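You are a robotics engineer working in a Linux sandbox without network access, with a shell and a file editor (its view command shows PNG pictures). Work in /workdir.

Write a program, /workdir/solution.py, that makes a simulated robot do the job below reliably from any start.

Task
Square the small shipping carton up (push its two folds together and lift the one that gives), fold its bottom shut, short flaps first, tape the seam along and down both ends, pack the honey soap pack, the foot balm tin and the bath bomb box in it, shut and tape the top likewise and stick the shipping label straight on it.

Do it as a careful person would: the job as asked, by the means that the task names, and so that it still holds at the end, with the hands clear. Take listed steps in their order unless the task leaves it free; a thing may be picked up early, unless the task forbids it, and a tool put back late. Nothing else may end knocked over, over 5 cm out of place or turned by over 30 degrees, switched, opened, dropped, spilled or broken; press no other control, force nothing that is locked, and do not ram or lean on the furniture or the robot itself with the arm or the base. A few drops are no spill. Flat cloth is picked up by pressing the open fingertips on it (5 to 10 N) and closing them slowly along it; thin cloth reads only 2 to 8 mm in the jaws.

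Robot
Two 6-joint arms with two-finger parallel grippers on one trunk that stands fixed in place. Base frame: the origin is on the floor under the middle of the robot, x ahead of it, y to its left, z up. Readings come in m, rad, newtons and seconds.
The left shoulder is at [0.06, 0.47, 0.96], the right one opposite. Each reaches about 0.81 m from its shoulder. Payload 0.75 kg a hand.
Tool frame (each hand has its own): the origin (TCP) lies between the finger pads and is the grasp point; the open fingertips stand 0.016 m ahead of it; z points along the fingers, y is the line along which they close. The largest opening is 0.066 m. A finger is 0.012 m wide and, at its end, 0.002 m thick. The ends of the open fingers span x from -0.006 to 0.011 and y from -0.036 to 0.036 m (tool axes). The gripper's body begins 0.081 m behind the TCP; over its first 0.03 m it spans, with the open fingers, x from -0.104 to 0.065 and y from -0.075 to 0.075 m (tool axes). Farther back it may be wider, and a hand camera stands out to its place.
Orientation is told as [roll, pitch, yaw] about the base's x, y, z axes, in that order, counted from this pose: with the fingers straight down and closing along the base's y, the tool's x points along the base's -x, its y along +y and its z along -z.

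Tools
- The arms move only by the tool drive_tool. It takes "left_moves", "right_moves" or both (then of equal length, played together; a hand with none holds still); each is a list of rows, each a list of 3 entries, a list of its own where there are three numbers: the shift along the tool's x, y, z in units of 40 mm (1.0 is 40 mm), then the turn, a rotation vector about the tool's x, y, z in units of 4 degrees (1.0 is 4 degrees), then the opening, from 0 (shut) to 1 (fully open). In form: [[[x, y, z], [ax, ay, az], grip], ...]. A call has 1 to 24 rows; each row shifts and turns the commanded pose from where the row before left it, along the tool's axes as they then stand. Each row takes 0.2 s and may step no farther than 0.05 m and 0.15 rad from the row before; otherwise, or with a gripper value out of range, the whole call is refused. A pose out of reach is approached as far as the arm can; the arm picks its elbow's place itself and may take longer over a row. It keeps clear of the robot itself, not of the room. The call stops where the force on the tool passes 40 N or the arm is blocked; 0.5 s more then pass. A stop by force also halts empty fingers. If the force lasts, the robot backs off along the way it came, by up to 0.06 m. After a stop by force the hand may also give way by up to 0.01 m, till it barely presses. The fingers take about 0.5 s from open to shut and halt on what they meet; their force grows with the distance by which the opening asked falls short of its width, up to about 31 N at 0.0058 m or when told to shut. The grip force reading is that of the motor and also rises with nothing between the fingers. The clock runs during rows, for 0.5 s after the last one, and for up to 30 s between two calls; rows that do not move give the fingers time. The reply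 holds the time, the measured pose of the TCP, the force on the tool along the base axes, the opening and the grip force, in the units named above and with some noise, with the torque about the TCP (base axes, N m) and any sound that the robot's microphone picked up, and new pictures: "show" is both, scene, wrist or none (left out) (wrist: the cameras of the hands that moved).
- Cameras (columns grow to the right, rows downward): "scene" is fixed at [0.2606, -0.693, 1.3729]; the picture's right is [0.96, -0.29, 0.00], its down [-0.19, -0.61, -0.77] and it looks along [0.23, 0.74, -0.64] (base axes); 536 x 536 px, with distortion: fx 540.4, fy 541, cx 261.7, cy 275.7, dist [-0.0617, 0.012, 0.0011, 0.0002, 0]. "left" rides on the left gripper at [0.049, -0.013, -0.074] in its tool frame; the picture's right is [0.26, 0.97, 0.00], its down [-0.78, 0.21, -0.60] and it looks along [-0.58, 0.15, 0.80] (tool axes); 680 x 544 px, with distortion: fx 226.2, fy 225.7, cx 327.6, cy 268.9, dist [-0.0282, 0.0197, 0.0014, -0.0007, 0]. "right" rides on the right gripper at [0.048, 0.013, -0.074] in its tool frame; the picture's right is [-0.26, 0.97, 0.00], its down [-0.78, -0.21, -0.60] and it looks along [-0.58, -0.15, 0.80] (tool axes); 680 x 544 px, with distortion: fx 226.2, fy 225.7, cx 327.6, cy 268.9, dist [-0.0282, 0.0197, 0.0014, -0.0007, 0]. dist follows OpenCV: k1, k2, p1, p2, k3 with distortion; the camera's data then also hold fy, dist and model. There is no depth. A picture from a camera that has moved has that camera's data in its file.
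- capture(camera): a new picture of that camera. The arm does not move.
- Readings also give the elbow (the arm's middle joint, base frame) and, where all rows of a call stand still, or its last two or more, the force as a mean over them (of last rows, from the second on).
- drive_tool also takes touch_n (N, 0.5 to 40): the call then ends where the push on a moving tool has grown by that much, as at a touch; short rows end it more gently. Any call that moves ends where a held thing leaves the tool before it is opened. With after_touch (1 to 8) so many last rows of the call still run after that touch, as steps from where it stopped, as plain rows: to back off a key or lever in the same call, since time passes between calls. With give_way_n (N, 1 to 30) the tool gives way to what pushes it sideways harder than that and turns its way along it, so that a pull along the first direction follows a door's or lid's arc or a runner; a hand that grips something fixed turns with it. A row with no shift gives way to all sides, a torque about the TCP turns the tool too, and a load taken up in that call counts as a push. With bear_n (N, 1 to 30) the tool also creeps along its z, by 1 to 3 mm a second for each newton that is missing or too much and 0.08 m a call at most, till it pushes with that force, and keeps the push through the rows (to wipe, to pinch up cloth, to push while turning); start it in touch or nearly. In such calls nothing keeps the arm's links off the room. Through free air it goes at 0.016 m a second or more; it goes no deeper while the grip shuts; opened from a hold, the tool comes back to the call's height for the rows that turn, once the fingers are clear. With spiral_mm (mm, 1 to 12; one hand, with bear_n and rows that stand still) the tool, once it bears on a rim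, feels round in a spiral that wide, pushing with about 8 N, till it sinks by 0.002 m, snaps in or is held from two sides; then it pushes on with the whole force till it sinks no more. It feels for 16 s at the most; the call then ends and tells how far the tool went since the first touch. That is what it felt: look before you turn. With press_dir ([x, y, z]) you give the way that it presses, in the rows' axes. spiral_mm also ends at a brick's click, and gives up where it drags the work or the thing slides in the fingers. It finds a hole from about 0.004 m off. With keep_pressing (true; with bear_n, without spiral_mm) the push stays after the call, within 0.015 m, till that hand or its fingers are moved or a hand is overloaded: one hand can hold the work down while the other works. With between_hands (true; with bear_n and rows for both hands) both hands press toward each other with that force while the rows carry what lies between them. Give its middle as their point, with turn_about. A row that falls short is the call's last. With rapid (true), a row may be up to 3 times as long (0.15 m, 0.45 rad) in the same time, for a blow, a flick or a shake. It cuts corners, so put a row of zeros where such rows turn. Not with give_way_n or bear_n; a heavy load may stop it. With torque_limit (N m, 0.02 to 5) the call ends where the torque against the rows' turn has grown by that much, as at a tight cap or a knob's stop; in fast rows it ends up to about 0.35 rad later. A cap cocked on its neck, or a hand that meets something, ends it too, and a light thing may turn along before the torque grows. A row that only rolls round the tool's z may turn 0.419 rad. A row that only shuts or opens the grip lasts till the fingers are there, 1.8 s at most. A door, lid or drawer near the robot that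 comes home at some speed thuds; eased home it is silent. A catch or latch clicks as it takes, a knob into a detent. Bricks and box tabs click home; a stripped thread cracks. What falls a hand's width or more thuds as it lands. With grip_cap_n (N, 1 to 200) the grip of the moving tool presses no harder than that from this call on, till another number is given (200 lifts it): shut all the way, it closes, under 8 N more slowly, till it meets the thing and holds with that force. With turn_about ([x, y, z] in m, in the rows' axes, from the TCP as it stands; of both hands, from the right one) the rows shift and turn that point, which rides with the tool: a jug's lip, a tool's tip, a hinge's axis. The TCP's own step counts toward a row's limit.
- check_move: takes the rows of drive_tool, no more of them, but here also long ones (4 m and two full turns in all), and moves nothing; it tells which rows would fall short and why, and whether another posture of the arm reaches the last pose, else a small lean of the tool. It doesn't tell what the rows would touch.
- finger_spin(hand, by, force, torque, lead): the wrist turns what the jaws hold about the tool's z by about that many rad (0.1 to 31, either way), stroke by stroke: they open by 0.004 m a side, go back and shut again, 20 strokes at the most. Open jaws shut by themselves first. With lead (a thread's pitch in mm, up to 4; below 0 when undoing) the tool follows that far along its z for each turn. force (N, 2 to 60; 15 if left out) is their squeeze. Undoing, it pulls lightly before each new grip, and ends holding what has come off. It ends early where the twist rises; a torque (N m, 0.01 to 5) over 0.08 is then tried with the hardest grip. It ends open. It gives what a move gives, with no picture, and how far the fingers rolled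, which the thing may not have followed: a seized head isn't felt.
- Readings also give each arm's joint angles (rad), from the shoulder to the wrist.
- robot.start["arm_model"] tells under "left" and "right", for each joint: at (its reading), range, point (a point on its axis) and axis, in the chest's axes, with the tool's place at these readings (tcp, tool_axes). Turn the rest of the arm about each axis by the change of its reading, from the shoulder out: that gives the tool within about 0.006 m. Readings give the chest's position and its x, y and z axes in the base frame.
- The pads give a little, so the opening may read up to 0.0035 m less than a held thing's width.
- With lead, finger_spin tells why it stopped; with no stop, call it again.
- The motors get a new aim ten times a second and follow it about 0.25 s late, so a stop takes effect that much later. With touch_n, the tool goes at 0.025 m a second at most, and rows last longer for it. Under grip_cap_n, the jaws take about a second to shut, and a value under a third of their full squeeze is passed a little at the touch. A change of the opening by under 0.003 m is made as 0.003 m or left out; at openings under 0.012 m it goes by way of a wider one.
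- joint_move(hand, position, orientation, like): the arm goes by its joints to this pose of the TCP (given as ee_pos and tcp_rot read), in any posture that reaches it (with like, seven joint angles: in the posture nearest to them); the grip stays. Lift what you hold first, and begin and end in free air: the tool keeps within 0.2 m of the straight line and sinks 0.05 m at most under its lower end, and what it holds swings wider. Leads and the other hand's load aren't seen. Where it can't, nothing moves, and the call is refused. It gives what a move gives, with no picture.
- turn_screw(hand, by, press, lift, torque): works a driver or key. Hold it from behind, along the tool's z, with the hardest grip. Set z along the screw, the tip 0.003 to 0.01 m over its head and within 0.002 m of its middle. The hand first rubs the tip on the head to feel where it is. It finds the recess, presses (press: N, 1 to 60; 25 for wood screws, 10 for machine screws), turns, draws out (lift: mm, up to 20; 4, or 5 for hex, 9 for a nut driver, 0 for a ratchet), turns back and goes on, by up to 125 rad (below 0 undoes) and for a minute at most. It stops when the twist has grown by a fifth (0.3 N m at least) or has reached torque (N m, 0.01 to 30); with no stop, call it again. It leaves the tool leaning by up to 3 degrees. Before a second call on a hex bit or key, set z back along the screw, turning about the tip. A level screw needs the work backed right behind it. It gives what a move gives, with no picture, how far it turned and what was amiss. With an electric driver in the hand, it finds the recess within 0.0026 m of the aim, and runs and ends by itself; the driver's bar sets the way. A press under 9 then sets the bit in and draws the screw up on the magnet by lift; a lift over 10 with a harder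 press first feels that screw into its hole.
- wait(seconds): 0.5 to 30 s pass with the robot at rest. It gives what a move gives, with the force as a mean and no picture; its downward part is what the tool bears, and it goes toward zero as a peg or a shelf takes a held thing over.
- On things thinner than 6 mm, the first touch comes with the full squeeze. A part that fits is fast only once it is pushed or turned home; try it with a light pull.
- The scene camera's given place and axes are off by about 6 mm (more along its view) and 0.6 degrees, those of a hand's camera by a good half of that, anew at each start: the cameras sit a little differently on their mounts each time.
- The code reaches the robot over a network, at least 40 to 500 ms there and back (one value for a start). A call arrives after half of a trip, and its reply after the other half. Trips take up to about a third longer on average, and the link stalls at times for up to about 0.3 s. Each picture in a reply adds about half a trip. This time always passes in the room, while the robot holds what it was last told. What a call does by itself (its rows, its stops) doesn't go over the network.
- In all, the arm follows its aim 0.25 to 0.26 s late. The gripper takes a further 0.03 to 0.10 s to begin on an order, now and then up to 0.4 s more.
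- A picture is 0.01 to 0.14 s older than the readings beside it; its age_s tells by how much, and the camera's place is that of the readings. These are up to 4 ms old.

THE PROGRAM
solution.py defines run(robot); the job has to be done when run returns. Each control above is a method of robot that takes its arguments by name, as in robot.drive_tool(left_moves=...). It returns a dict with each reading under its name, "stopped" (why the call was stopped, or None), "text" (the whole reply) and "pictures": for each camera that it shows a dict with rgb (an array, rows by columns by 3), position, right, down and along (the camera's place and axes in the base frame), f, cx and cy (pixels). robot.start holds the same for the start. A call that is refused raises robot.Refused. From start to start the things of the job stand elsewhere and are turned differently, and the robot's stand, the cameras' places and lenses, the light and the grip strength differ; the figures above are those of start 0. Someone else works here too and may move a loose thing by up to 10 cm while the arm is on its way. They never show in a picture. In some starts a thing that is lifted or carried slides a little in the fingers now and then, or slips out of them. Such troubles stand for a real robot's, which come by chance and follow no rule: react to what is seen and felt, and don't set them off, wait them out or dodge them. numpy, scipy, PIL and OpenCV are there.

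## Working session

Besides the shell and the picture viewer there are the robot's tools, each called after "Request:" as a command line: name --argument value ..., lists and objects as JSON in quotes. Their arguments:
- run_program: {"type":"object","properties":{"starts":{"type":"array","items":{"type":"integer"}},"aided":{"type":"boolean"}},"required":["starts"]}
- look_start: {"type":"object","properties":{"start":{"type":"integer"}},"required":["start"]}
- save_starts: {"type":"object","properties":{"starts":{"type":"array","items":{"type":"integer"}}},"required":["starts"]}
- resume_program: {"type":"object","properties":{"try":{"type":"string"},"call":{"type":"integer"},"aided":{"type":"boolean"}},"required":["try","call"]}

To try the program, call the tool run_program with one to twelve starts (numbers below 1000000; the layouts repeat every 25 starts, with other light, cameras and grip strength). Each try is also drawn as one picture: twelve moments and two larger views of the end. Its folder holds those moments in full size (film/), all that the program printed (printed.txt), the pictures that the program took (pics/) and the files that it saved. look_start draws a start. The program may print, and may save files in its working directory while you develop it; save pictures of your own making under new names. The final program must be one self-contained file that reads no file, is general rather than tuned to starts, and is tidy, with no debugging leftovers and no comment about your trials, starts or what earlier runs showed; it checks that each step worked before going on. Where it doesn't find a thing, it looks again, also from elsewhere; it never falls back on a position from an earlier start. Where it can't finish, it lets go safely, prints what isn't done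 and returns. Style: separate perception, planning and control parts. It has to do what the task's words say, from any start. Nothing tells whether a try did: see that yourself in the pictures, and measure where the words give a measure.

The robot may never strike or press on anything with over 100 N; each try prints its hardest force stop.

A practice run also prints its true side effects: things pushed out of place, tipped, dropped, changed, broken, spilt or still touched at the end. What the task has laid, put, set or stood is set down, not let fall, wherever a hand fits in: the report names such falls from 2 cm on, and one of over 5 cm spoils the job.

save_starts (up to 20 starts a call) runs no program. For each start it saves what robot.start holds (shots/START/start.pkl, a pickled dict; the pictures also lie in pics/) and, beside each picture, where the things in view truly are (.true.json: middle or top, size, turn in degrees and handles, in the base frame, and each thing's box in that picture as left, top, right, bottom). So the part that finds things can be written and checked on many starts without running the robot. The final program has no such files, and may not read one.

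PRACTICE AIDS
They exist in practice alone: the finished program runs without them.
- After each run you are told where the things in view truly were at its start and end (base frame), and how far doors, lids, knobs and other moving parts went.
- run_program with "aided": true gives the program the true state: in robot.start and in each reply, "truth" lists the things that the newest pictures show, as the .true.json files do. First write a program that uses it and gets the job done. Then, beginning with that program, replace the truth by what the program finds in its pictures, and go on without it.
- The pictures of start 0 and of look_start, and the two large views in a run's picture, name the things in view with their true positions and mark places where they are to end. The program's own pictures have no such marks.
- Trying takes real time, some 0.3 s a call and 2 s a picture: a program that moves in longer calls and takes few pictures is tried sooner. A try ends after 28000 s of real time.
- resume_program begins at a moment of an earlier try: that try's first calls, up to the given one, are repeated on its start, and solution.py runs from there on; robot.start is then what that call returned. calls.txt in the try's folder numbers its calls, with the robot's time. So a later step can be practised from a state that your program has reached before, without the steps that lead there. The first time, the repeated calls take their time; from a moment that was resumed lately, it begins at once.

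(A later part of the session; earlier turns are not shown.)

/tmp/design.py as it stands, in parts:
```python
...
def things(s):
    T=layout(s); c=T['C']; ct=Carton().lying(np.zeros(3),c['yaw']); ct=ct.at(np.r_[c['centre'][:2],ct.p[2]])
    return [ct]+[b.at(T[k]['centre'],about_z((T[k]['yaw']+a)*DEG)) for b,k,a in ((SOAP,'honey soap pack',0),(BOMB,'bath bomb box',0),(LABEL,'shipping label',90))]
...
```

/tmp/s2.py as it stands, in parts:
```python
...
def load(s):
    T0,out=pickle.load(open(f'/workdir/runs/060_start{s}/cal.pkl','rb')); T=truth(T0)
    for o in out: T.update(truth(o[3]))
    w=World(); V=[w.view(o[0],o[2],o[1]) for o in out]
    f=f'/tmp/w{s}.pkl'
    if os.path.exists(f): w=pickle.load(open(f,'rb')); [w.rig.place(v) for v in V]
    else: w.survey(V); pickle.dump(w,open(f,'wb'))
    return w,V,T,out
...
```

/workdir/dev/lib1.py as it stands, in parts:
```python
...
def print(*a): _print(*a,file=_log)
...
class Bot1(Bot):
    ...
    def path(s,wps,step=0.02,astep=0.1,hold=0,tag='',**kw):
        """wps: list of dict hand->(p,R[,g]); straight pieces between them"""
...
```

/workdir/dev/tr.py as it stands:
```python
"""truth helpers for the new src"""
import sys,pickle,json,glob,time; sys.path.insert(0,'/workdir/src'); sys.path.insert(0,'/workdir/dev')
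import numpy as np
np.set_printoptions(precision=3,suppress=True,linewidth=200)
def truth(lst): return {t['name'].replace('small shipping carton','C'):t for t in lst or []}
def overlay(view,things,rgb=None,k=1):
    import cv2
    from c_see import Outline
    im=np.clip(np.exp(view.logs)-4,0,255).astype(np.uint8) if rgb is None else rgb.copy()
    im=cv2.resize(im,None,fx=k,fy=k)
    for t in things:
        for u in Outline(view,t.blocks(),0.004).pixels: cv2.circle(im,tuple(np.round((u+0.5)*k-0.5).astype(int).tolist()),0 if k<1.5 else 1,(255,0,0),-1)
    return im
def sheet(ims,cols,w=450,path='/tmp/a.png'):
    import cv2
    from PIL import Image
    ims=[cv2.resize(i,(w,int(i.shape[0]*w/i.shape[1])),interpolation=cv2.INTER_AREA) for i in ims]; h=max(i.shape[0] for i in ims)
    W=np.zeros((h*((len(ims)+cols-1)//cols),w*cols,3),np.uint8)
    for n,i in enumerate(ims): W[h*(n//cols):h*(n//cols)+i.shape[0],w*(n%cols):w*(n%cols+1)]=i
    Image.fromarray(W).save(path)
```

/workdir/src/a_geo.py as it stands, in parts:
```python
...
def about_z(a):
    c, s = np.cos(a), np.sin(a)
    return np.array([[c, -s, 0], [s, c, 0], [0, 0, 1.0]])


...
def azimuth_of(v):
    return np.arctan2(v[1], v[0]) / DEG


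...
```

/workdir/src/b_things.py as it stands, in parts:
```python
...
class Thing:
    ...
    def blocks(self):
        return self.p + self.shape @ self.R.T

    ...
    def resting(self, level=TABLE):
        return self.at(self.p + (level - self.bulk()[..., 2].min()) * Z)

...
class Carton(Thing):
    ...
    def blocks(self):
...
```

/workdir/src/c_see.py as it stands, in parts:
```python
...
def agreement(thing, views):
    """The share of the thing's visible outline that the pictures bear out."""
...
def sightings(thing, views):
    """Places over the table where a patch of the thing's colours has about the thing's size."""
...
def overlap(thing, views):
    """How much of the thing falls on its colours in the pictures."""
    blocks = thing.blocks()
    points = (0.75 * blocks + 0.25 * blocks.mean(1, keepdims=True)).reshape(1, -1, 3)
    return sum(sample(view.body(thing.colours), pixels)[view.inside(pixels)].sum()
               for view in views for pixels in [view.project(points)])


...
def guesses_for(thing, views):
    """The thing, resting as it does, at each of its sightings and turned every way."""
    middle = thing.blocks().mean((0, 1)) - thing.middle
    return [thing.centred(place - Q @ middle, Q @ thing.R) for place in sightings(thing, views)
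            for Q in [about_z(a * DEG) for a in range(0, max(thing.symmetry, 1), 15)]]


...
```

```bash
cd /workdir && cat src/c_see.py
```

```text
from b_things import *

# ======================================================================
# Perception: things and cameras fitted to outlines in the pictures
# ======================================================================

# Hue of each material as (log R/G, log G/B), counted from that of the table top.
HUES = {"table": (0.0, 0.0), "card": (0.34, 0.2), "yellow": (0.36, 0.88), "purple": (0.36, -0.53),
        "grey": (0.14, -0.09), "blue": (-0.27, -0.5), "tape": (0.62, 0.6), "floor": (0.24, 0.0),
        "green": (-0.2, 0.11)}

# How far a thing may be from where it is expected: shift (m), turn and a carton's angles (rad).
ON_TABLE = np.array([0.1, 0.1, 0.0003, 0.1 * DEG, 0.1 * DEG, 40 * DEG])
IN_HAND = np.array([0.01, 0.01, 0.01, 8 * DEG, 8 * DEG, 8 * DEG])
FLAT_CARD = np.array([0.3] + [0.1] * 8) * DEG
PIXEL_NOISE = 2.0
SURE = 0.5


def sample(image, pixels):
    return cv2.remap(image, pixels[..., 0].astype(np.float32), pixels[..., 1].astype(np.float32),
                     cv2.INTER_LINEAR, borderMode=cv2.BORDER_REPLICATE)


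def disc(radius):
    return cv2.getStructuringElement(cv2.MORPH_ELLIPSE, (2 * radius + 1, 2 * radius + 1))


class View:
    """A picture with its camera and the material of each pixel; q are the joint readings of its arm."""

    def __init__(self, camera, picture, q=None, table_hue=None):
        self.camera, self.q = camera, q
        u, _, v = np.linalg.svd(np.array([picture["right"], picture["down"], picture["along"]]).T)
        self.position, self.R = self.told = np.array(picture["position"], float), u @ v
        self.focal = np.array([picture["f"], picture.get("fy", picture["f"])])
        self.middle = np.array([picture["cx"], picture["cy"]])
        self.lens = np.array(picture.get("dist", np.zeros(5)), float)
        self.logs = np.log(cv2.GaussianBlur(np.asarray(picture["rgb"], np.float32), (0, 0), 0.8) + 4)
        hue, light = self.logs[..., :2] - self.logs[..., 1:], self.logs.mean(2)
        green = (hue[..., 0] < -0.01) & (hue[..., 1] > hue[..., 0] + 0.16) & (light > np.log(55))
        plain = green.sum() > 500
        self.table_hue = np.median(hue[green], 0) if table_hue is None and plain else table_hue
        self.hue = hue = hue - (0 if self.table_hue is None else self.table_hue)
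        light = light - (np.median(light[green]) if plain else np.log(120))
        nearest = np.argmin([2 * (hue[..., 0] - a) ** 2 + (hue[..., 1] - b) ** 2 for a, b in HUES.values()], 0)
        self.masks = {name: nearest == k for k, name in enumerate(HUES)}
        pale = self.masks["grey"] | self.masks["floor"]
        self.dark = (light < -0.55) & (pale | (light < -1.2))
        self.masks["white"] = pale & (light > 0.05)
        self.hidden = self.dark.astype(np.float32)
        self.bodies = {}

    def body(self, colours):
        """How much each pixel belongs to a thing of these colours."""
        if colours not in self.bodies:
            mask = (np.any([self.masks[c] for c in colours], 0) & ~self.dark).astype(np.uint8)
            if "white" in colours:
                mask = cv2.morphologyEx(mask, cv2.MORPH_CLOSE, disc(3))
            elif len(colours) == 1 and colours != ("table",):
                full = np.array(HUES[colours[0]])
                mask |= cv2.dilate(mask, disc(3)) & (self.hue @ full > 0.45 * full @ full)
            self.bodies[colours] = cv2.GaussianBlur(mask.astype(np.float32), (0, 0), 0.8)
        return self.bodies[colours]

    def project(self, points):
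        local = (points - self.position) @ self.R
        depth = np.maximum(local[..., 2], 0.01)
        x, y = local[..., 0] / depth, local[..., 1] / depth
        k1, k2, p1, p2, k3 = self.lens
        r2 = np.minimum(x * x + y * y, 4.0)
        gain = 1 + r2 * (k1 + r2 * (k2 + r2 * k3))
        bent = np.stack([x * gain + 2 * p1 * x * y + p2 * (r2 + 2 * x * x),
                         y * gain + 2 * p2 * x * y + p1 * (r2 + 2 * y * y)], -1)
        return bent * self.focal + self.middle

    def on_level(self, pixel, height):
        flat = cv2.undistortPoints(((pixel - self.middle) / self.focal).reshape(1, 1, 2), np.eye(3), self.lens)
        ray = self.R @ np.append(flat, 1)
        return self.position + ray * (height - self.position[2]) / min(ray[2], -1e-3)

    def inside(self, pixels, margin=3):
        return ((pixels > margin) & (pixels < np.array(self.dark.shape[::-1]) - 1 - margin)).all(-1)

    def shadow_of(self, blocks):
        """The pixels that blocks cover."""
        cover = np.zeros(self.dark.shape, np.uint8)
        steps = np.linspace(0, 1, 4)[:, None, None, None]
        points = (blocks[:, BLOCK_EDGES[:, 0]] * (1 - steps) + blocks[:, BLOCK_EDGES[:, 1]] * steps).swapaxes(0, 1)
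        ahead = (points - self.position) @ self.R[:, 2] > 0.01
        for pixels, front in zip(np.round(np.clip(self.project(points), -2000, 2000) * 16).astype(np.int32), ahead):
            if front.sum() > 2:
                cv2.fillConvexPoly(cover, cv2.convexHull(pixels[front]), 1, shift=4)
        return cover


class Outline:
    """Points on the outline of a group of blocks in one view."""

    def __init__(self, view, blocks, spacing=0.008):
        self.view = view
        first, last = blocks[:, BLOCK_EDGES[:, 0]], blocks[:, BLOCK_EDGES[:, 1]]
        counts = (np.linalg.norm(last - first, axis=-1) / spacing).astype(int)
        planes = np.cross(first - view.position, last - view.position)
        sides = np.einsum("bej,bcj->bec", planes, blocks - view.position)
        which, edge = np.nonzero(((sides.min(2) > -1e-10) | (sides.max(2) < 1e-10)) & (counts > 0))
        n = counts[which, edge]
        self.share = ((np.arange(n.sum()) - np.repeat(n.cumsum() - n, n) + 0.5) / np.repeat(n, n))[:, None]
        self.which, self.ends = np.repeat(which, n), BLOCK_EDGES[np.repeat(edge, n)]
        points = self.points(blocks)
        self.pixels = view.project(points)
        along = view.project(points + 0.002 * np.repeat((last - first)[which, edge], n, 0)) - self.pixels
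        away = np.repeat((-planes * np.sign(sides.sum(2))[..., None])[which, edge], n, 0)
        outward = view.project(points + 0.001 * away / (np.linalg.norm(away, axis=1, keepdims=True) + 1e-12))
        self.normal = along[:, ::-1] * (1, -1) / (np.linalg.norm(along, axis=1, keepdims=True) + 1e-12)
        self.normal *= np.sign(((outward - self.pixels) * self.normal).sum(1))[:, None]
        self.keep(view.inside(self.pixels) & ((points - view.position) @ view.R[:, 2] > 0.02))
        if len(self.pixels):
            self.keep(sample(view.shadow_of(blocks), self.beside([2.0, 4.5])).max(1) == 0)

    def points(self, blocks):
        first, last = (blocks[..., self.which, end, :] for end in self.ends.T)
        return first * (1 - self.share) + last * self.share

    def beside(self, offsets):
        return self.pixels[:, None] + np.asarray(offsets)[:, None] * self.normal[:, None]

    def keep(self, chosen):
        for name in ("share", "which", "ends", "pixels", "normal"):
            setattr(self, name, getattr(self, name)[chosen])

    def match(self, colours, reach):
        """Move the points to the nearest edge of a body of these colours, and drop those without one."""
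        if not len(self.pixels):
            return
        offsets = np.arange(-reach - 4, reach + 5)
        pixels = self.beside(offsets)
        blind = np.maximum(sample(self.view.hidden, pixels) * (colours != LABEL.colours), ~self.view.inside(pixels, 1))
        windows = np.lib.stride_tricks.sliding_window_view(sample(self.view.body(colours), pixels), 9, 1)
        contrast = windows @ np.array([0, 1, 1, 0.5, 0, -0.5, -1, -1, 0]) / 2.5
        contrast *= np.lib.stride_tricks.sliding_window_view(blind, 9, 1)[..., 6:].min(2) < 0.5
        index = np.arange(len(pixels))
        best = (contrast * (1 - 0.5 * np.abs(offsets[4:-4]) / (reach + 1))).argmax(1)
        self.pixels = self.pixels + (offsets[4:-4][best] + windows[index, best][:, 2:7].sum(1) - 2.5)[:, None] * self.normal
        self.keep(contrast[index, best] > 0.55)

    def miss(self, points):
        return ((self.view.project(points) - self.pixels) * self.normal).sum(-1)


class Rig:
    """How the joints, shoulders and cameras truly stand against what the robot tells of them."""

    JOINTS = np.array([1.5, 0.4, 0.4, 3.0, 2.0, 3.0]) * DEG
    BASE = np.array([0.006, 0.006, 0.004, 0.4 * DEG, 0.4 * DEG, 0.01 * DEG])
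    MOUNT = np.array([0.004] * 3 + [0.35 * DEG] * 3)
    SPREAD = np.concatenate([JOINTS, BASE, MOUNT, JOINTS, BASE, MOUNT, 2 * MOUNT])

    def __init__(self):
        self.errors = np.zeros(len(self.SPREAD))

    def linkage(self, hand):
        return Linkage(hand, self.errors[18 * HANDS.index(hand):][:12])

    def place(self, view):
        """Put the view's camera where it truly was, and note how each error shifts and turns it."""
        position, R = view.told
        view.shifts, view.turns = np.zeros((2, len(self.errors), 3))
        k = 36
        if view.camera in HANDS:
            k = 18 * HANDS.index(view.camera) + 12
            read = Linkage(view.camera).forward(view.q)
            points, lines, true_p, true_R = self.linkage(view.camera).chain(view.q)
            position, R = true_p + true_R @ read.R.T @ (position - read.p), true_R @ read.R.T @ R
            view.shifts[k - 12:k - 6], view.turns[k - 12:k - 6] = np.cross(lines, position - points), lines
            view.shifts[k - 6:k - 3] = view.turns[k - 3:k] = np.eye(3)
            view.shifts[k - 3:k] = np.cross(np.eye(3), position - points[0])
        view.position, view.R = position + R @ self.errors[k:k + 3], R @ turn(self.errors[k + 3:k + 6])
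        view.shifts[k:k + 3] = view.turns[k + 3:k + 6] = R.T
        return view


def refine(things, spreads, views, reaches, rig=None):
    """Things moved onto their outlines; with a rig, that is corrected along with them."""
    starts = np.cumsum([0] + [len(spread) for spread in spreads])
    firmness = np.concatenate(list(spreads) + ([rig.SPREAD] if rig else [])) ** -2.0
    total = np.concatenate([np.zeros(starts[-1])] + ([rig.errors] if rig else []))
    for reach in reaches:
        slopes, misses = [np.zeros((0, len(total)))], [np.zeros(0)]
        for thing, first, last in zip(things, starts, starts[1:]):
            blocks = thing.blocks()
            changes = np.array([thing.moved(step).blocks() - blocks for step in 1e-4 * np.eye(last - first)]) / 1e-4
            for view in views:
                outline = Outline(view, blocks)
                outline.match(thing.colours, reach)
                points = outline.points(blocks)
                misses.append(outline.miss(points))
                rise = (outline.miss(points + 1e-4 * np.eye(3)[:, None]) - misses[-1]).T / 1e-4
                slopes.append(np.zeros((len(points), len(total))))
                slopes[-1][:, first:last] = (outline.points(changes) * rise).sum(2).T
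                if rig:
                    slopes[-1][:, starts[-1]:] = -rise @ view.shifts.T - np.cross(points - view.position, rise) @ view.turns.T
        slopes, misses, step = np.concatenate(slopes), np.concatenate(misses), np.zeros(len(total))
        noise = max(PIXEL_NOISE, reach / 2)
        for _ in range(5):
            weighted = slopes.T / (1 + ((misses + slopes @ step) / (0.3 * reach)) ** 2) / noise ** 2
            step = -np.linalg.solve(weighted @ slopes + np.diag(firmness), weighted @ misses + firmness * total)
        total += step
        things = [thing.moved(step[first:last]) for thing, first, last in zip(things, starts, starts[1:])]
        if rig:
            rig.errors = total[starts[-1]:].copy()
            for view in views:
                rig.place(view)
    return things


def agreement(thing, views):
    """The share of the thing's visible outline that the pictures bear out."""
    blocks, found, wanted = thing.blocks(), 0, 0
    for view in views:
        outline = Outline(view, blocks)
        if len(outline.pixels):
            if thing.colours != LABEL.colours:
                outline.keep(sample(view.hidden, outline.beside([-3.0, 0.0, 3.0])).max(1) < 0.5)
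            wanted += len(outline.pixels)
            outline.match(thing.colours, 3)
            found += (np.abs(outline.miss(outline.points(blocks))) < 2.5).sum()
    return found / (wanted + 5)


def sightings(thing, views):
    """Places over the table where a patch of the thing's colours has about the thing's size."""
    places = []
    for view in views:
        mask = cv2.morphologyEx((view.body(thing.colours) > 0.5).astype(np.uint8), cv2.MORPH_OPEN, disc(2))
        _, _, stats, centres = cv2.connectedComponentsWithStats(mask)
        for area, centre in zip(stats[1:, 4], centres[1:]):
            place = view.on_level(centre, thing.blocks()[..., 2].mean())
            if area > 60 and 0.15 < place[0] < 0.85 and abs(place[1]) < 0.8:
                ratio = area / max(1, view.shadow_of(thing.centred(place).blocks()).sum())
                if 0.3 < ratio < 2.5:
                    places.append((abs(np.log(ratio)), place))
    distinct = []
    for _, place in sorted(places, key=lambda one: one[0] - sum(np.linalg.norm(one[1] - p) < 0.03 for _, p in places)):
        if all(np.linalg.norm(place - other) > 0.03 for other in distinct):
            distinct.append(place)
    return distinct[:6]


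def overlap(thing, views):
    """How much of the thing falls on its colours in the pictures."""
    blocks = thing.blocks()
    points = (0.75 * blocks + 0.25 * blocks.mean(1, keepdims=True)).reshape(1, -1, 3)
    return sum(sample(view.body(thing.colours), pixels)[view.inside(pixels)].sum()
               for view in views for pixels in [view.project(points)])


def best_fit(guesses, spread, views):
    """The guess that fits the pictures best, refined, and its agreement with them."""
    guesses = sorted(guesses, key=lambda guess: -overlap(guess, views))[:8]
    rough = [refine([guess], [spread], views, (24, 14, 8))[0] for guess in guesses]
    if not rough:
        return None, 0.0
    if len(rough) > 1:
        rough.sort(key=lambda thing: -agreement(thing, views))
    thing = refine(rough[:1], [spread], views, (10, 6, 4, 3))[0]
    return thing, agreement(thing, views)


def guesses_for(thing, views):
    """The thing, resting as it does, at each of its sightings and turned every way."""
    middle = thing.blocks().mean((0, 1)) - thing.middle
    return [thing.centred(place - Q @ middle, Q @ thing.R) for place in sightings(thing, views)
            for Q in [about_z(a * DEG) for a in range(0, max(thing.symmetry, 1), 15)]]


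def spread_of(thing, angles=FLAT_CARD):
    return np.concatenate([ON_TABLE, angles]) if isinstance(thing, Carton) else ON_TABLE


def search(thing, views, spread=None):
    """The thing wherever on the table the pictures show it, or None."""
    found, share = best_fit(guesses_for(thing, views), spread_of(thing) if spread is None else spread, views)
    return found if share > SURE else None


def seen_on_table(views, cells, colour):
    """For each view and each place of the table's plane, whether it is seen in that colour."""
    seen = []
    for view in views:
        pixels = view.project(cells)
        ahead = view.inside(pixels) & ((cells - view.position) @ view.R[:, 2] > 0.05)
        seen.append(ahead & (sample((view.masks[colour] & ~view.dark).astype(np.float32), pixels) > 0.9))
    return np.array(seen)


def largest_patch(mask):
    _, labels, stats, _ = cv2.connectedComponentsWithStats(cv2.morphologyEx(mask.astype(np.uint8), cv2.MORPH_OPEN, disc(1)))
    if len(stats) < 2:
        raise Failed("the table is not in sight")
    return labels == 1 + stats[1:, 4].argmax()


def map_table(views):
    """The table's outline as half planes, and the leaflet that stands at its back."""
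    cells = np.stack(np.meshgrid(np.arange(0.1, 1.0, 0.01), np.arange(-1.0, 0.8, 0.01), [TABLE]), -1)[:, :, 0]
    table = seen_on_table(views, cells, "table")
    outward = np.array([((view.position[0] > cells[..., 0]) | (cells[..., 0] > 0.38))
                        & ((view.position[1] < cells[..., 1]) | (cells[..., 1] < 0.2)) for view in views])
    top = largest_patch((table & outward).any(0) & (table.sum(0) > 1))
    edges = ConvexHull(cells[top][:, :2]).equations
    within = (cells[..., :2] @ edges[:, :2].T + edges[:, 2]).max(-1) < 0
    hidden = cells[largest_patch(within & (seen_on_table(views, cells, "white").sum(0) > 2 + 3 * table.sum(0)))]
    foot = hidden[hidden[:, 0] < hidden[:, 0].min() + 0.08]
    guess = LEAFLET.at([foot[:, 0].mean() + 0.03, foot[:, 1].mean(), TABLE])
    return edges, refine([guess], [ON_TABLE / (2, 2, 1, 1, 1, 4)], views, (24, 14, 8, 5))[0]


class World:
    """What is known of the cameras and arms, the table, and the things on it."""

    def __init__(self):
        self.rig, self.hues = Rig(), {}
        self.edges = self.leaflet = self.feeder = None
        self.things = {}

    def view(self, camera, picture, q):
        view = View(camera, picture, q, self.hues.get(camera))
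        self.hues[camera] = view.table_hue
        return self.rig.place(view)

    def survey(self, views):
        """Correct the rig by the things in sight and find them all; the names of those that are not found."""
        kinds = [Carton().lying(np.zeros(3), -90), SOAP.resting(), BOMB.resting(), LABEL.resting(LABEL_LEVEL)]
        marks = [search(kind, [view for view in views if view.camera == "scene"]) or search(kind, views) for kind in kinds]
        marks = [mark for mark in marks if mark]
        marks = refine(marks, [spread_of(mark) for mark in marks], views, (30, 24, 18, 12, 8, 5, 3, 3), self.rig)
        self.things = {mark.name: mark for mark in marks if agreement(mark, views) > SURE}
        for kind in kinds + [TIN.resting(), GUN.resting()]:
            self.things[kind.name] = self.things.get(kind.name) or search(kind, views)
        missing = [name for name, thing in self.things.items() if thing is None]
        if not missing:
            self.edges, self.leaflet = map_table(views)
            self.things["carton"] = self.carton.lying(self.carton.middle, wrap(self.carton.azimuth + 90, 180) - 90)
            self.take_label(self.things[LABEL.name])
        return missing

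    def take_label(self, label):
        self.things[LABEL.name] = label = label.at(label.p, about_z(wrap(azimuth_of(label.R[:, 0]), 180) * DEG))
        self.feeder = FEEDER.at(label.p, label.R)

    @property
    def carton(self):
        return self.things["carton"]

    def margin(self, points):
        """How far points lie within the table's edges, at the least."""
        return -(points.reshape(-1, 3)[:, :2] @ self.edges[:, :2].T + self.edges[:, 2]).max()
```

```bash
cd /workdir && cat src/d_plan.py src/e_ctl.py; cat /tmp/s1.py /tmp/s2.py
```

```text
from c_see import *

# ======================================================================
# Planning: postures, ways through free air and choice among ways of working
# ======================================================================

AMPLE = 0.015
REST = np.array([5.0, -25.0, 110.0, 0.0, 85.0, 60.0]) * DEG
SURVEY = np.array([[45, 15, 85, 5, 60, 10], [70, -10, 100, -20, 70, 115], [65, 10, 110, -40, 80, -25],
                   [75, -20, 145, 85, -35, 90], [45, 15, 100, 160, -40, -5], [15, 0, 110, -155, -50, -20],
                   [35, 25, 70, -160, -90, 15], [-10, -5, 120, 0, 65, -90]]) * DEG


def leeway(qs):
    """How far postures keep from joint limits, full stretch, a straight wrist and the own forearm, in m."""
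    limits = 0.1 * np.minimum(qs - JOINT_MIN, JOINT_MAX - qs).min()
    stretch = 0.606 * (1 - np.cos(np.maximum(qs[:, 2] - 0.196, 0) / 2)).min()
    straight = 0.1 * (np.abs(qs[:, 4]).min() - 0.06)
    cramped = 0.1 * (2.2 - np.abs(qs[:, 4]) - 0.45 * np.maximum(0, np.sign(qs[:, 4]) * -np.cos(qs[:, 5]))).min()
    return min(limits, stretch, straight, cramped)


def sweep(linkage, first, last, width, held):
    """The blocks of an arm, and of what it holds, on the way from one posture to another."""
    found = []
    for q in np.linspace(first, last, 2 + int(np.abs(last - first).max() / (5 * DEG))):
        pose = linkage.forward(q)
        found += [arm_blocks(linkage, q, width), pose.p + held @ pose.R.T]
    return np.concatenate(found)


def halts(linkage, first, last):
    """Postures that cut a swing into pieces over which the hand keeps near a straight line."""
    places = np.array([linkage.forward(q).p for q in np.linspace(first, last, 9)])
    stray = np.linalg.norm(places - np.linspace(places[0], places[-1], 9), axis=1).max()
    if stray < 0.14 and places[:, 2].min() > places[[0, -1], 2].min() - 0.03:
        return [last]
    middle = (first + last) / 2
    return halts(linkage, first, middle) + halts(linkage, middle, last)


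def ways_out(linkage, q):
    """Postures above and behind a posture, by way of which it may be left or reached."""
    pose = linkage.forward(q)
    poses = [pose.but(0.06 * Z), pose.but(0.14 * Z), pose.back(0.06), pose.back(0.06).but(0.1 * Z)]
    found = [other for other in (linkage.nearest(p, q) for p in poses) if other is not None and np.abs(other - q).max() < 1.5]
    return [q] + found + [q - np.array([0, 0.35, 0, 0, 0, 0]), np.concatenate([[q[0] / 2, -0.3, 1.45], q[3:]])]


def route(linkage, start, goal, width, obstacles, held=NOTHING):
    """Postures by which the arm swings clear of the obstacles from one posture to another."""
    outs, ins = ways_out(linkage, start), ways_out(linkage, goal)
    paths = [[start, a, b, goal] for a in outs for b in ins]
    paths += [[start, a, middle, b, goal] for a in outs for b in ins for middle in (outs[-1], ins[-1])]
    paths.sort(key=lambda path: sum(0.3 + np.abs((b - a) * (2, 2, 2, 1, 1, 0.5)).max()
                                    for a, b in zip(path, path[1:]) if a is not b))
    known = {}

    def room(a, b):
        if (id(a), id(b)) not in known:
            known[id(a), id(b)] = clearance(sweep(linkage, a, b, width, held), obstacles)
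        return known[id(a), id(b)]

    tightest = min(room(start, start), room(goal, goal))
    for wanted in (0.025, 0.012, 0.004):
        for path in paths:
            if all(room(a, b) >= min(wanted, room(a, a) - 0.002, room(b, b) - 0.002) and room(b, b) >= min(wanted, tightest)
                   for a, b in zip(path, path[1:])):
                return [q for a, b in zip(path, path[1:]) if a is not b for q in halts(linkage, a, b)]
    raise Failed("no free way for the arm")
from d_plan import *

# ======================================================================
# Control: soft arms with friction, driven by compensated joint aims
# ======================================================================

STIFFNESS = np.array([80.0, 240.0, 250.0, 72.0, 180.0, 31.0])
FRICTION = np.array([0.22, 0.15, 0.3, 0.15, 0.1, 0.3]) * DEG
FRICTION_PER_LOAD = np.array([0.0, 0.075, 0.03, 0.0, 0.0, 0.0]) * DEG
SAG_PER_LOAD = np.array([0.0, 0.14, 0.16, 0.0, 0.0, 0.0]) * DEG
LINK_WEIGHTS = (9.8, 9.0, 4.9)
SETTLED = np.array([0.15, 0.15, 0.25, 0.4, 0.4, 0.6]) * DEG
ROWS_PER_CALL = 24


def joint_torques(points, lines, force, at):
    return (lines * np.cross(at - points, force)).sum(1)


class Arm:
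    """One arm: where it is meant to be, and the command that keeps it there."""

    def __init__(self, hand, reading):
        self.hand = hand
        self.linkage = self.drawing = Linkage(hand)
        self.load = None
        self.read(reading)
        self.rest_here(OPEN)

    def read(self, reading):
        self.q = np.delete(reading[self.hand + "_joint angles"], 2)
        self.width = reading[self.hand + "_grip_width"]
        self.force = np.array(reading[self.hand + "_ft_force"])

    def rest_here(self, width):
        self.aim, self.pose = self.q.copy(), self.now.but(width=width)
        self.sense, self.trim = np.zeros(6), np.zeros(6)
        self.sent = self.drawing.forward(self.q)

    def calibrate(self, linkage):
        self.linkage = linkage
        self.pose = linkage.forward(self.aim).but(width=self.pose.width)

    @property
    def now(self):
        return self.linkage.forward(self.q).but(width=self.width)

    @property
    def lag(self):
        return self.pose.p - self.now.p

    def blocks(self):
        return arm_blocks(self.linkage, self.q, self.width)

    def command(self):
        """The pose to command so that the arm comes to rest at its aim and pushes as asked, and its joint angles."""
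        points, lines, p, R = self.linkage.chain(self.aim)
        masses = (points[2], points[3], p - 0.11 * R[:, 2])
        own = sum(joint_torques(points, lines, -w * Z, at) * (np.arange(6) < n)
                  for w, at, n in zip(LINK_WEIGHTS, masses, (2, 3, 6)))
        outer = joint_torques(points, lines, -self.pose.push, p)
        if self.load is not None:
            outer += joint_torques(points, lines, -self.load[0] * Z, p + R @ self.load[1])
        friction = FRICTION + FRICTION_PER_LOAD * np.abs(own + outer)
        q = self.aim - SAG_PER_LOAD * own - outer / STIFFNESS + self.sense * friction + self.trim
        return self.drawing.forward(q), q

    def advance(self, pose, q):
        step = q - self.aim
        self.sense = np.clip(self.sense + step / (0.15 * DEG), -1, 1)
        self.trim = self.trim * np.exp(-np.abs(step[:3]).sum() / 0.5)
        self.aim, self.pose = q, pose

    def row(self, pose):
        """Advance the aim to a nearby pose; the drive_tool row that does so."""
        q = self.linkage.nearest(pose, self.aim)
        if q is None or np.abs(q - self.aim).max() > 1.2:
            raise Failed(f"the {self.hand} hand cannot reach {pose.p.round(3)}")
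        self.advance(pose, q)
        wanted, sent = self.command()[0], self.sent
        shift, twist = (wanted.p - sent.p) @ sent.R, turn_vector(sent.R.T @ wanted.R)
        f = min(1.0, 0.049 / (np.linalg.norm(shift) + 1e-9), 0.148 / (np.linalg.norm(twist) + 1e-9))
        self.sent = Pose(sent.p + sent.R @ shift * f, sent.R @ turn(twist * f))
        return [(shift * f / 0.04).tolist(), (twist * f / DEG / 4).tolist(), float(np.clip(pose.width / OPEN, 0, 1))]

    def correct(self):
        """Shift the command by what the joints lack; whether any did."""
        lack = self.aim - self.q
        off = np.abs(lack) > SETTLED
        self.trim = self.trim + lack * off * np.where(lack * self.sense < 0, 0.6, 1.0)
        self.sense = np.where(off, np.sign(lack), self.sense)
        return off.any()


class Control:
    """Moves the two hands through poses."""

    def __init__(self, robot):
        self.robot = robot
        self.arm = {hand: Arm(hand, robot.start) for hand in HANDS}
        self.heard = []

    def take(self, reading, hands):
        for arm in self.arm.values():
            arm.read(reading)
        if reading.get("heard"):
            self.heard.append(str(reading["heard"]))
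        if reading["stopped"]:
            for hand in hands:
                self.arm[hand].rest_here(self.arm[hand].pose.width)
            raise Failed("a move was stopped: " + reading["stopped"])

    def follow(self, step=0.02, angle=0.1, hold=0, **ways):
        """Take the hands through equally many poses in straight pieces, and stay for so many rows."""
        ways = {hand: way if isinstance(way, list) else [way] for hand, way in ways.items()}
        before = {hand: copy.copy(self.arm[hand]) for hand in ways}
        rows = {hand: [] for hand in ways}
        try:
            for poses in zip(*ways.values()):
                pieces = {hand: (self.arm[hand].pose, pose) for hand, pose in zip(ways, poses)}
                count = max(1, *(int(np.ceil(size - 1e-6)) for a, b in pieces.values() for size in (
                    np.linalg.norm(b.p - a.p) / step, np.linalg.norm(turn_vector(a.R.T @ b.R)) / angle)))
                for hand, (a, b) in pieces.items():
                    rows[hand] += [self.arm[hand].row(a.toward(b, (i + 1) / count)) for i in range(count)]
        except Failed:
            for hand, arm in before.items():
                vars(self.arm[hand]).update(vars(arm))
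            raise
        for hand in ways:
            rows[hand] += [self.arm[hand].row(self.arm[hand].pose) for _ in range(hold)]
        for first in range(0, len(rows[hand]), ROWS_PER_CALL):
            part = {hand + "_moves": moves[first:first + ROWS_PER_CALL] for hand, moves in rows.items()}
            self.take(self.robot.drive_tool(**part), ways)

    def grip(self, **widths):
        self.follow(hold=3, **{hand: self.arm[hand].pose.but(width=width) for hand, width in widths.items()})

    def settle(self, *hands):
        """In free air, work off what sag and friction have left."""
        for _ in range(2):
            late = {hand: self.arm[hand].pose for hand in hands if self.arm[hand].correct()}
            if late:
                self.follow(hold=1, **late)

    def press(self, way_on=0.015, **pushes):
        """Go on along each push until the hand bears on something with it, but no farther than way_on."""
        starts = {hand: self.arm[hand].pose for hand in pushes}
        poses = {hand: starts[hand].but(push=push) for hand, push in pushes.items()}
        for _ in range(4):
            self.follow(hold=1, **poses)
            gains = {hand: -self.arm[hand].lag @ unit(push) for hand, push in pushes.items()}
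            if max(np.abs(list(gains.values()))) < 0.0012:
                return
            for hand, push in pushes.items():
                gone = min((poses[hand].p - starts[hand].p) @ unit(push) + gains[hand], way_on)
                poses[hand] = starts[hand].but(gone * unit(push), push=push)

    def swing(self, hand, q):
        """Go by the joints, through free air; this also tells the robot's command afresh."""
        arm = self.arm[hand]
        before = copy.copy(arm)
        arm.trim = np.zeros(6)
        arm.advance(arm.linkage.forward(q).but(width=arm.pose.width), q)
        arm.sent, command = arm.command()
        try:
            reading = self.robot.joint_move(
                hand=hand, position=arm.sent.p.tolist(), like=np.insert(command, 2, 0.0).tolist(),
                orientation=Rotation.from_matrix(arm.sent.R @ FINGERS_DOWN).as_euler("xyz").tolist())
        except self.robot.Refused as refusal:
            vars(arm).update(vars(before))
            raise Failed(f"a move was refused: {refusal}")
        self.take(reading, [hand])

    def picture(self, camera):
        """A new picture, and the joint readings of the arm that carries its camera."""
        picture = self.robot.capture(camera=camera)["pictures"][camera]
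        return picture, self.arm[camera].q.copy() if camera in HANDS else None
import sys; sys.path.insert(0,'/workdir/dev')
from tr import *
from c_see import *
ims=[]
for f in sorted(glob.glob('/workdir/runs/060_*/cal.pkl')):
    T0,out=pickle.load(open(f,'rb')); T=truth(T0)
    for o in out: T.update(truth(o[3]))
    t0=time.time(); w=World(); V=[w.view(o[0],o[2],o[1]) for o in out]; miss=w.survey(V)
    print(f[-22:-8],miss,'%.1fs'%(time.time()-t0),(w.rig.errors.reshape(7,6)[[0,3]]/DEG).round(1).tolist())
    o=''
    for n,k,loc in (('carton','C',0*X),(SOAP.name,SOAP.name,0*X),(BOMB.name,BOMB.name,0*X),(TIN.name,TIN.name,0*X),('label','shipping label',0*X),(GUN.name,'blue tape gun',np.array([-.1415,.0505,0]))):
        t=w.things[n]
        if t: o+=f" {n[:6]} {((t.p+t.R@loc-T[k]['centre'])*1e3)[:2].round(0)} {wrap(azimuth_of(t.R[:,0])-T[k]['yaw'],90):.0f} q{agreement(t,V):.2f}"
    print('  ',o)
    if miss: continue
    l=w.leaflet; print('   leaflet',l.p,azimuth_of(l.R[:,0]).round(),T['leaflet']['centre'],T['leaflet']['yaw'],'edge x at y=-.4,0,.3',[round(0.4-w.margin(np.array([0.4,y,0])),3) for y in (-0.4,0,0.2)],'left',round(0.3+w.margin(np.array([0.5,0.3,0])),2))
    th=list(w.things.values())+[l,w.feeder]
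    ims+=[overlay(V[k],th) for k in (0,-2,13)]
sheet(ims,3,500)
import sys; sys.path.insert(0,'/workdir/dev')
from tr import *
from c_see import *
import os
def load(s):
    T0,out=pickle.load(open(f'/workdir/runs/060_start{s}/cal.pkl','rb')); T=truth(T0)
    for o in out: T.update(truth(o[3]))
    w=World(); V=[w.view(o[0],o[2],o[1]) for o in out]
    f=f'/tmp/w{s}.pkl'
    if os.path.exists(f): w=pickle.load(open(f,'rb')); [w.rig.place(v) for v in V]
    else: w.survey(V); pickle.dump(w,open(f,'wb'))
    return w,V,T,out
def crop(v,p,things,half,k,rgb=None):
    u=((v.project(p)+0.5)*k).astype(int); im=overlay(v,things,rgb,k=k); im=cv2.copyMakeBorder(im,half,half,half,half,0)
    return im[u[1]:u[1]+2*half,u[0]:u[0]+2*half]
if __name__=='__main__':
  ims=[]
  for s in (23,18,11):
    w,V,T,out=load(s); g=T['blue tape gun']; R=about_z(g['yaw']*DEG)
    d=w.things[SOAP.name].p-T[SOAP.name]['centre']; d[2]=0
    G=GUN.at(np.array(g['centre'])+d-R@[-.1415,.0505,0],R)
    print(g)
    for k in (-2,-1) if s!=11 else (-2,14):
        ims.append(crop(V[k],G.p+R@[-.12,.04,0],[G],250,2 if k==-2 else 3,out[k][2]['rgb']))
    if s==11:
        for t in w.things.values():
            o=''
            for v in V:
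                ol=Outline(v,t.blocks()); ol.match(t.colours,6); m=ol.miss(ol.points(t.blocks())); o+=' %.1f'%np.sqrt((m**2).mean()) if len(m)>5 else '  - '
            print(t.name[:6],o)
    if s==18:
        t=TIN.at(np.array(T[TIN.name]['centre'])+d); print('tin',agreement(t,V),sightings(TIN.resting(),V),t.p)
  sheet(ims,3,500)
```

```bash
cd /workdir && cat dev/tr.py dev/mock.py dev/worlds.py dev/show.sh; rm -f /tmp/w*.pkl; cat solution.py | tail -40
```

```text
"""truth helpers for the new src"""
import sys,pickle,json,glob,time; sys.path.insert(0,'/workdir/src'); sys.path.insert(0,'/workdir/dev')
import numpy as np
np.set_printoptions(precision=3,suppress=True,linewidth=200)
def truth(lst): return {t['name'].replace('small shipping carton','C'):t for t in lst or []}
def overlay(view,things,rgb=None,k=1):
    import cv2
    from c_see import Outline
    im=np.clip(np.exp(view.logs)-4,0,255).astype(np.uint8) if rgb is None else rgb.copy()
    im=cv2.resize(im,None,fx=k,fy=k)
    for t in things:
        for u in Outline(view,t.blocks(),0.004).pixels: cv2.circle(im,tuple(np.round((u+0.5)*k-0.5).astype(int).tolist()),0 if k<1.5 else 1,(255,0,0),-1)
    return im
def sheet(ims,cols,w=450,path='/tmp/a.png'):
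    import cv2
    from PIL import Image
    ims=[cv2.resize(i,(w,int(i.shape[0]*w/i.shape[1])),interpolation=cv2.INTER_AREA) for i in ims]; h=max(i.shape[0] for i in ims)
    W=np.zeros((h*((len(ims)+cols-1)//cols),w*cols,3),np.uint8)
    for n,i in enumerate(ims): W[h*(n//cols):h*(n//cols)+i.shape[0],w*(n%cols):w*(n%cols+1)]=i
    Image.fromarray(W).save(path)
"""kinematic stand-in for the robot: no physics, start pictures only"""
import sys,pickle; sys.path.insert(0,'/workdir/dev')
from tr import *
from e_ctl import *
class Mock:
    class Refused(Exception): pass
    def __init__(s,start):
        s.start=pickle.load(open(f'/workdir/shots/{start%25}/start.pkl','rb')); s.t=0; s.calls=0; s.pics=0
        s.q={h:np.delete(s.start[h+'_joint angles'],2) for h in HANDS}; s.w={h:OPEN for h in HANDS}; s.L={h:Linkage(h) for h in HANDS}
        s.cmd={h:s.L[h].forward(s.q[h]) for h in HANDS}; s.control=None
    def reply(s):
        r={'stopped':None,'text':'','time':s.t}; s.calls+=1
        for h in HANDS:
            q=s.control.arm[h].aim if s.control else s.q[h]
            r[h+'_joint angles']=np.insert(q,2,0).tolist(); r[h+'_grip_width']=s.w[h]; r[h+'_ft_force']=[0,0,0]; r[h+'_grasp_force']=0
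        return r
    def drive_tool(s,**k):
        n={len(k[h+'_moves']) for h in HANDS if h+'_moves' in k}; assert len(n)==1 and 1<=min(n)<=24,n
        for h in HANDS:
            for sh,tw,g in k.get(h+'_moves',[]):
                assert np.linalg.norm(sh)*0.04<=0.05 and np.linalg.norm(tw)*4*DEG<=0.15 and 0<=g<=1
                c=s.cmd[h]; s.cmd[h]=c=Pose(c.p+c.R@np.array(sh)*0.04,c.R@turn(np.array(tw)*4*DEG)); s.w[h]=g*OPEN
                q=s.L[h].nearest(c,s.q[h])
                if q is None: print('   mock: command out of reach',h,c.p)
                else: s.q[h]=q
        s.t+=0.2*min(n)+0.8; return s.reply()
    def joint_move(s,hand,position,orientation,like):
        s.q[hand]=np.delete(like,2); s.cmd[hand]=s.L[hand].forward(s.q[hand]); s.t+=2.5; return s.reply()
    def wait(s,seconds): s.t+=seconds; return s.reply()
    def capture(s,camera): s.pics+=1; return {'pictures':s.start['pictures']}
"""approximate true worlds of the 25 layouts, for planning tests"""
import sys,os; sys.path.insert(0,'/workdir/dev')
from tr import *
from c_see import *
from layouts import layout
GUNS={0:(.593,-.473,-11),1:(.478,-.603,5),2:(.479,-.553,5),5:(.452,-.631,-1),9:(.563,-.517,-4),11:(.496,-.566,20),18:(.493,-.626,-2),22:(.411,-.633,22)}
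def measure(s):
    st=pickle.load(open(f'/workdir/shots/{s}/start.pkl','rb')); T=layout(s)
    v=Rig().place(View('scene',st['pictures']['scene']))
    cells=np.stack(np.meshgrid(np.arange(0.1,1.0,0.01),np.arange(-1.0,0.8,0.01),[TABLE]),-1)[:,:,0]
    t=cv2.morphologyEx(seen_on_table([v],cells,'table')[0].astype(np.uint8),cv2.MORPH_OPEN,disc(1))>0
    P=cells[t]; edge=np.percentile(P[np.abs(P[:,1]+0.1)<0.35][:,0],0.5); left=np.percentile(P[:,1],99.7)
    if 'leaflet' in T: c=T['leaflet']['centre']; leaf=(c[0]-0.024,c[1],T['leaflet']['yaw']+90)
    else:
        W=cells[largest_patch(seen_on_table([v],cells,'white')[0]&(cells[...,0]<edge+0.6)&(cells[...,0]>edge+0.25)&(np.abs(cells[...,1]+0.25)<0.45))]
        foot=W[W[:,0]<W[:,0].min()+0.08]
        l=refine([LEAFLET.at([foot[:,0].mean()+0.03,foot[:,1].mean(),TABLE])],[ON_TABLE/(2,2,1,1,1,4)],[v],(24,14,8,5))[0]; leaf=(l.p[0],l.p[1],azimuth_of(l.R[:,0]))
    g=T.get('blue tape gun'); gun=(g['centre'][0],g['centre'][1],g['yaw']) if g else GUNS.get(s,(edge+0.25,-0.57,0))
    i=T['C inside']; d=heading(i['yaw']); c=np.array(i['top'])+0.0445*cross(Z,d)
    return dict(edge=edge,left=left,leaf=leaf,gun=gun,carton=(c[0],c[1],i['yaw']),label=(*T['shipping label']['centre'][:2],T['shipping label']['yaw']+90),goods={k.name:(*T[k.name]['centre'][:2],T[k.name]['yaw']) for k in GOODS})
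F='/workdir/dev/worlds.pkl'
if not os.path.exists(F): pickle.dump([measure(s) for s in range(25)],open(F,'wb'))
DATA=pickle.load(open(F,'rb'))
def world(s):
    m=DATA[s%25]; w=World()
    w.edges=np.array([[-1,0,m['edge']],[0,1,-m['left']],[0,-1,-0.85],[1,0,-m['edge']-0.6]])
    def at(t,v): return t.at([v[0],v[1],0],about_z(v[2]*DEG)).resting()
    w.leaflet=at(LEAFLET,m['leaf']); c=Carton().lying(np.zeros(3),m['carton'][2]); w.things['carton']=c.at([*m['carton'][:2],c.p[2]])
    for k in GOODS: w.things[k.name]=at(k,m['goods'][k.name])
    g=at(GUN,m['gun']); w.things[GUN.name]=g.at(g.p-g.R@[-.1415,.0505,0]); w.take_label(at(LABEL,m['label']).resting(LABEL_LEVEL))
    return w
if __name__=='__main__':
    for s,m in enumerate(DATA): print(s,'edge %.2f left %.2f'%(m['edge'],m['left']),'leaf',np.round(m['leaf'],2),'label',np.round(m['label'],2),'gun',np.round(m['gun'],2))
#!/bin/bash
# show.sh [cols width n_last pattern]: log of the newest run and a montage of its pictures
cd /workdir; R=$(ls -d runs/* | tail -1); echo $R
[ -z "$NOLOG" ] && cut -c1-${CUT:-200} $R/log.txt | tail -${TAIL:-60}
F=$(ls $R/pics/*${4}*.png | grep -v /000_ | tail -${3:-6})
[ -n "$F" ] && python3 dev/mont.py /tmp/a.png ${1:-3} ${2:-420} $F
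true
import sys,pickle; sys.path.insert(0,'/workdir/src')
from e_ctl import *
def run(robot):
    c=Control(robot); out=[]; log=open('log.txt','a',buffering=1)
    unknown=np.array([box((172,1000),(-1000,1000),(700,850)),box((600,1000),(-800,300),(700,1020))])
    def travel(h,q):
        a=c.arm[h]; o=c.arm[HANDS[1-HANDS.index(h)]]
        for x in route(a.linkage,a.aim,q,a.width,np.concatenate([unknown,TRUNK[:1],o.blocks()])):
            c.swing(h,x); print(h,(x/DEG).round(),((a.q-x)/DEG).round(1),file=log)
    def cap(cam):
        r=robot.capture(camera=cam); out.append((cam,c.arm[cam].q.copy() if cam in HANDS else None,r['pictures'][cam],r.get('truth')))
    for h in HANDS: travel(h,REST)
    cap('scene')
    for h in HANDS:
        for q in SURVEY: travel(h,q); cap(h)
        travel(h,REST); cap(h)
    pickle.dump((robot.start.get('truth'),out),open('cal.pkl','wb'))
```

```bash
cd /workdir && time python3 /tmp/s1.py
```

```text
ns/060_start11 ['tape gun'] 4.7s [[-0.3, -0.2, 0.2, 3.4, -2.3, 2.0], [-0.4, -0.3, -0.6, -0.6, 4.3, 5.1]]
    carton [-4. -5.] -0 q0.92 honey  [ 1. -3.] -0 q0.89 bath b [ 0. -5.] -1 q0.91 foot b [-1. -6.] 10 q0.82 label [-0. -7.] -1 q0.79
ns/060_start18 ['tape gun'] 6.2s [[-0.1, -0.2, -0.1, -0.3, 1.8, -2.1], [0.6, 0.1, 0.1, -0.6, -0.9, 1.2]]
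    carton [-3.  0.] 1 q0.96 honey  [-4.  2.] 0 q0.94 bath b [-4.  2.] 0 q0.92 foot b [-4.  1.] -40 q0.76 label [-4.  3.] 0 q0.83
ns/060_start23 [] 5.3s [[-0.6, -0.3, 0.1, 3.0, -0.8, 3.9], [-0.9, 0.1, -0.2, 2.8, -1.4, -0.5]]
    carton [ 0. -0.] 1 q0.95 honey  [2. 1.] 0 q0.88 bath b [2. 0.] 0 q0.96 foot b [ 2. -0.] 30 q0.82 label [ 0. -0.] -0 q0.89 tape g [68.  2.] -45 q0.52
   leaflet [ 0.702 -0.307  0.74 ] 0.0 [0.726, -0.307, 0.873] -89.0 edge x at y=-.4,0,.3 [np.float64(0.18), np.float64(0.18), np.float64(0.2)] left 0.4
uns/060_start9 ['tape gun'] 7.1s [[-0.1, 0.1, 0.1, 1.2, -1.9, 3.9], [1.0, 0.0, -0.3, -3.8, -0.9, -1.2]]
    carton [ 8. -5.] -0 q0.97 honey  [ 9. -4.] 0 q0.99 bath b [ 8. -5.] -0 q0.96 foot b [ 8. -4.] -10 q0.86 label [ 7. -5.] 0 q0.78
real	0m25.137s
user	0m27.612s
sys	0m1.250s
```

```bash
cd /workdir && cat > /tmp/s3.py <<'E'
import sys; sys.path.insert(0,'/tmp')
from s2 import *
ims=[]
for s in (9,11,18,23):
    w,V,T,out=load(s); g=T['blue tape gun']; R=about_z(g['yaw']*DEG)
    d=w.things[SOAP.name].p-T[SOAP.name]['centre']; d[2]=0
    G=GUN.at(np.array(g['centre'])+d-R@[-.1415,.0505,0],R)
    print(s,'true',G.p,G.resting().p,g['yaw'],'drum',G.blocks().mean((0,1)),'agree',agreement(G,V),'ov',overlap(G,V))
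    print(np.array(sightings(GUN.resting(),V))[:,:2].round(3).tolist())
    gs=sorted(guesses_for(GUN.resting(),V),key=lambda t:-overlap(t,V))[:10]
    print([(t.blocks().mean((0,1))[:2].round(2).tolist(),round(azimuth_of(t.R[:,0])),round(float(overlap(t,V)))) for t in gs])
    ims+=[overlay(V[k],[G],out[k][2]['rgb']) for k in (-2,-1)]
sheet(ims,4,400)
E
python3 /tmp/s3.py
```

```text
9 true [ 0.709 -0.581  0.769] [ 0.709 -0.581  0.769] -4.0 drum [ 0.593 -0.518  0.765] agree 0.8432510885341074 ov 455.2264
[[0.604, -0.493], [0.641, -0.549], [0.483, -0.543]]
[([0.6, -0.49], -120, 432), ([0.6, -0.49], -135, 431), ([0.6, -0.49], -105, 430), ([0.6, -0.49], -90, 422), ([0.6, -0.49], -150, 413), ([0.6, -0.49], -75, 406), ([0.6, -0.49], -165, 399), ([0.6, -0.49], 180, 374), ([0.6, -0.49], -60, 373), ([0.6, -0.49], 165, 361)]
11 true [ 0.647 -0.568  0.769] [ 0.647 -0.568  0.769] 20.0 drum [ 0.515 -0.558  0.765] agree 0.5680119581464873 ov 426.25543
[[0.394, -0.632], [0.529, -0.542]]
[([0.53, -0.54], -150, 408), ([0.53, -0.54], -165, 406), ([0.53, -0.54], 165, 402), ([0.53, -0.54], -135, 401), ([0.53, -0.54], 180, 399), ([0.53, -0.54], 150, 397), ([0.53, -0.54], -120, 385), ([0.53, -0.54], 135, 373), ([0.53, -0.54], -105, 372), ([0.53, -0.54], -90, 368)]
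18 true [ 0.628 -0.68   0.769] [ 0.628 -0.68   0.769] -2.0 drum [ 0.509 -0.62   0.765] agree 0.5825396825396826 ov 425.91705
[[0.404, -0.653], [0.528, -0.604], [0.552, -0.636], [0.367, -0.655]]
[([0.53, -0.6], -105, 377), ([0.53, -0.6], -90, 376), ([0.53, -0.6], -120, 376), ([0.53, -0.6], -75, 376), ([0.53, -0.6], -135, 373), ([0.53, -0.6], -60, 362), ([0.53, -0.6], -150, 353), ([0.53, -0.6], -45, 346), ([0.53, -0.6], -15, 329), ([0.53, -0.6], -30, 328)]
23 true [ 0.584 -0.603  0.769] [ 0.584 -0.603  0.769] 8.0 drum [ 0.457 -0.565  0.765] agree 0.7087126137841352 ov 483.7874
[[0.345, -0.608], [0.485, -0.532], [0.493, -0.574]]
[([0.49, -0.53], -150, 440), ([0.49, -0.53], -135, 437), ([0.49, -0.53], -165, 429), ([0.49, -0.53], -120, 427), ([0.49, -0.57], 120, 414), ([0.49, -0.53], 180, 411), ([0.49, -0.57], 105, 409), ([0.49, -0.53], -105, 407), ([0.49, -0.57], 135, 398), ([0.49, -0.53], 165, 397)]
```

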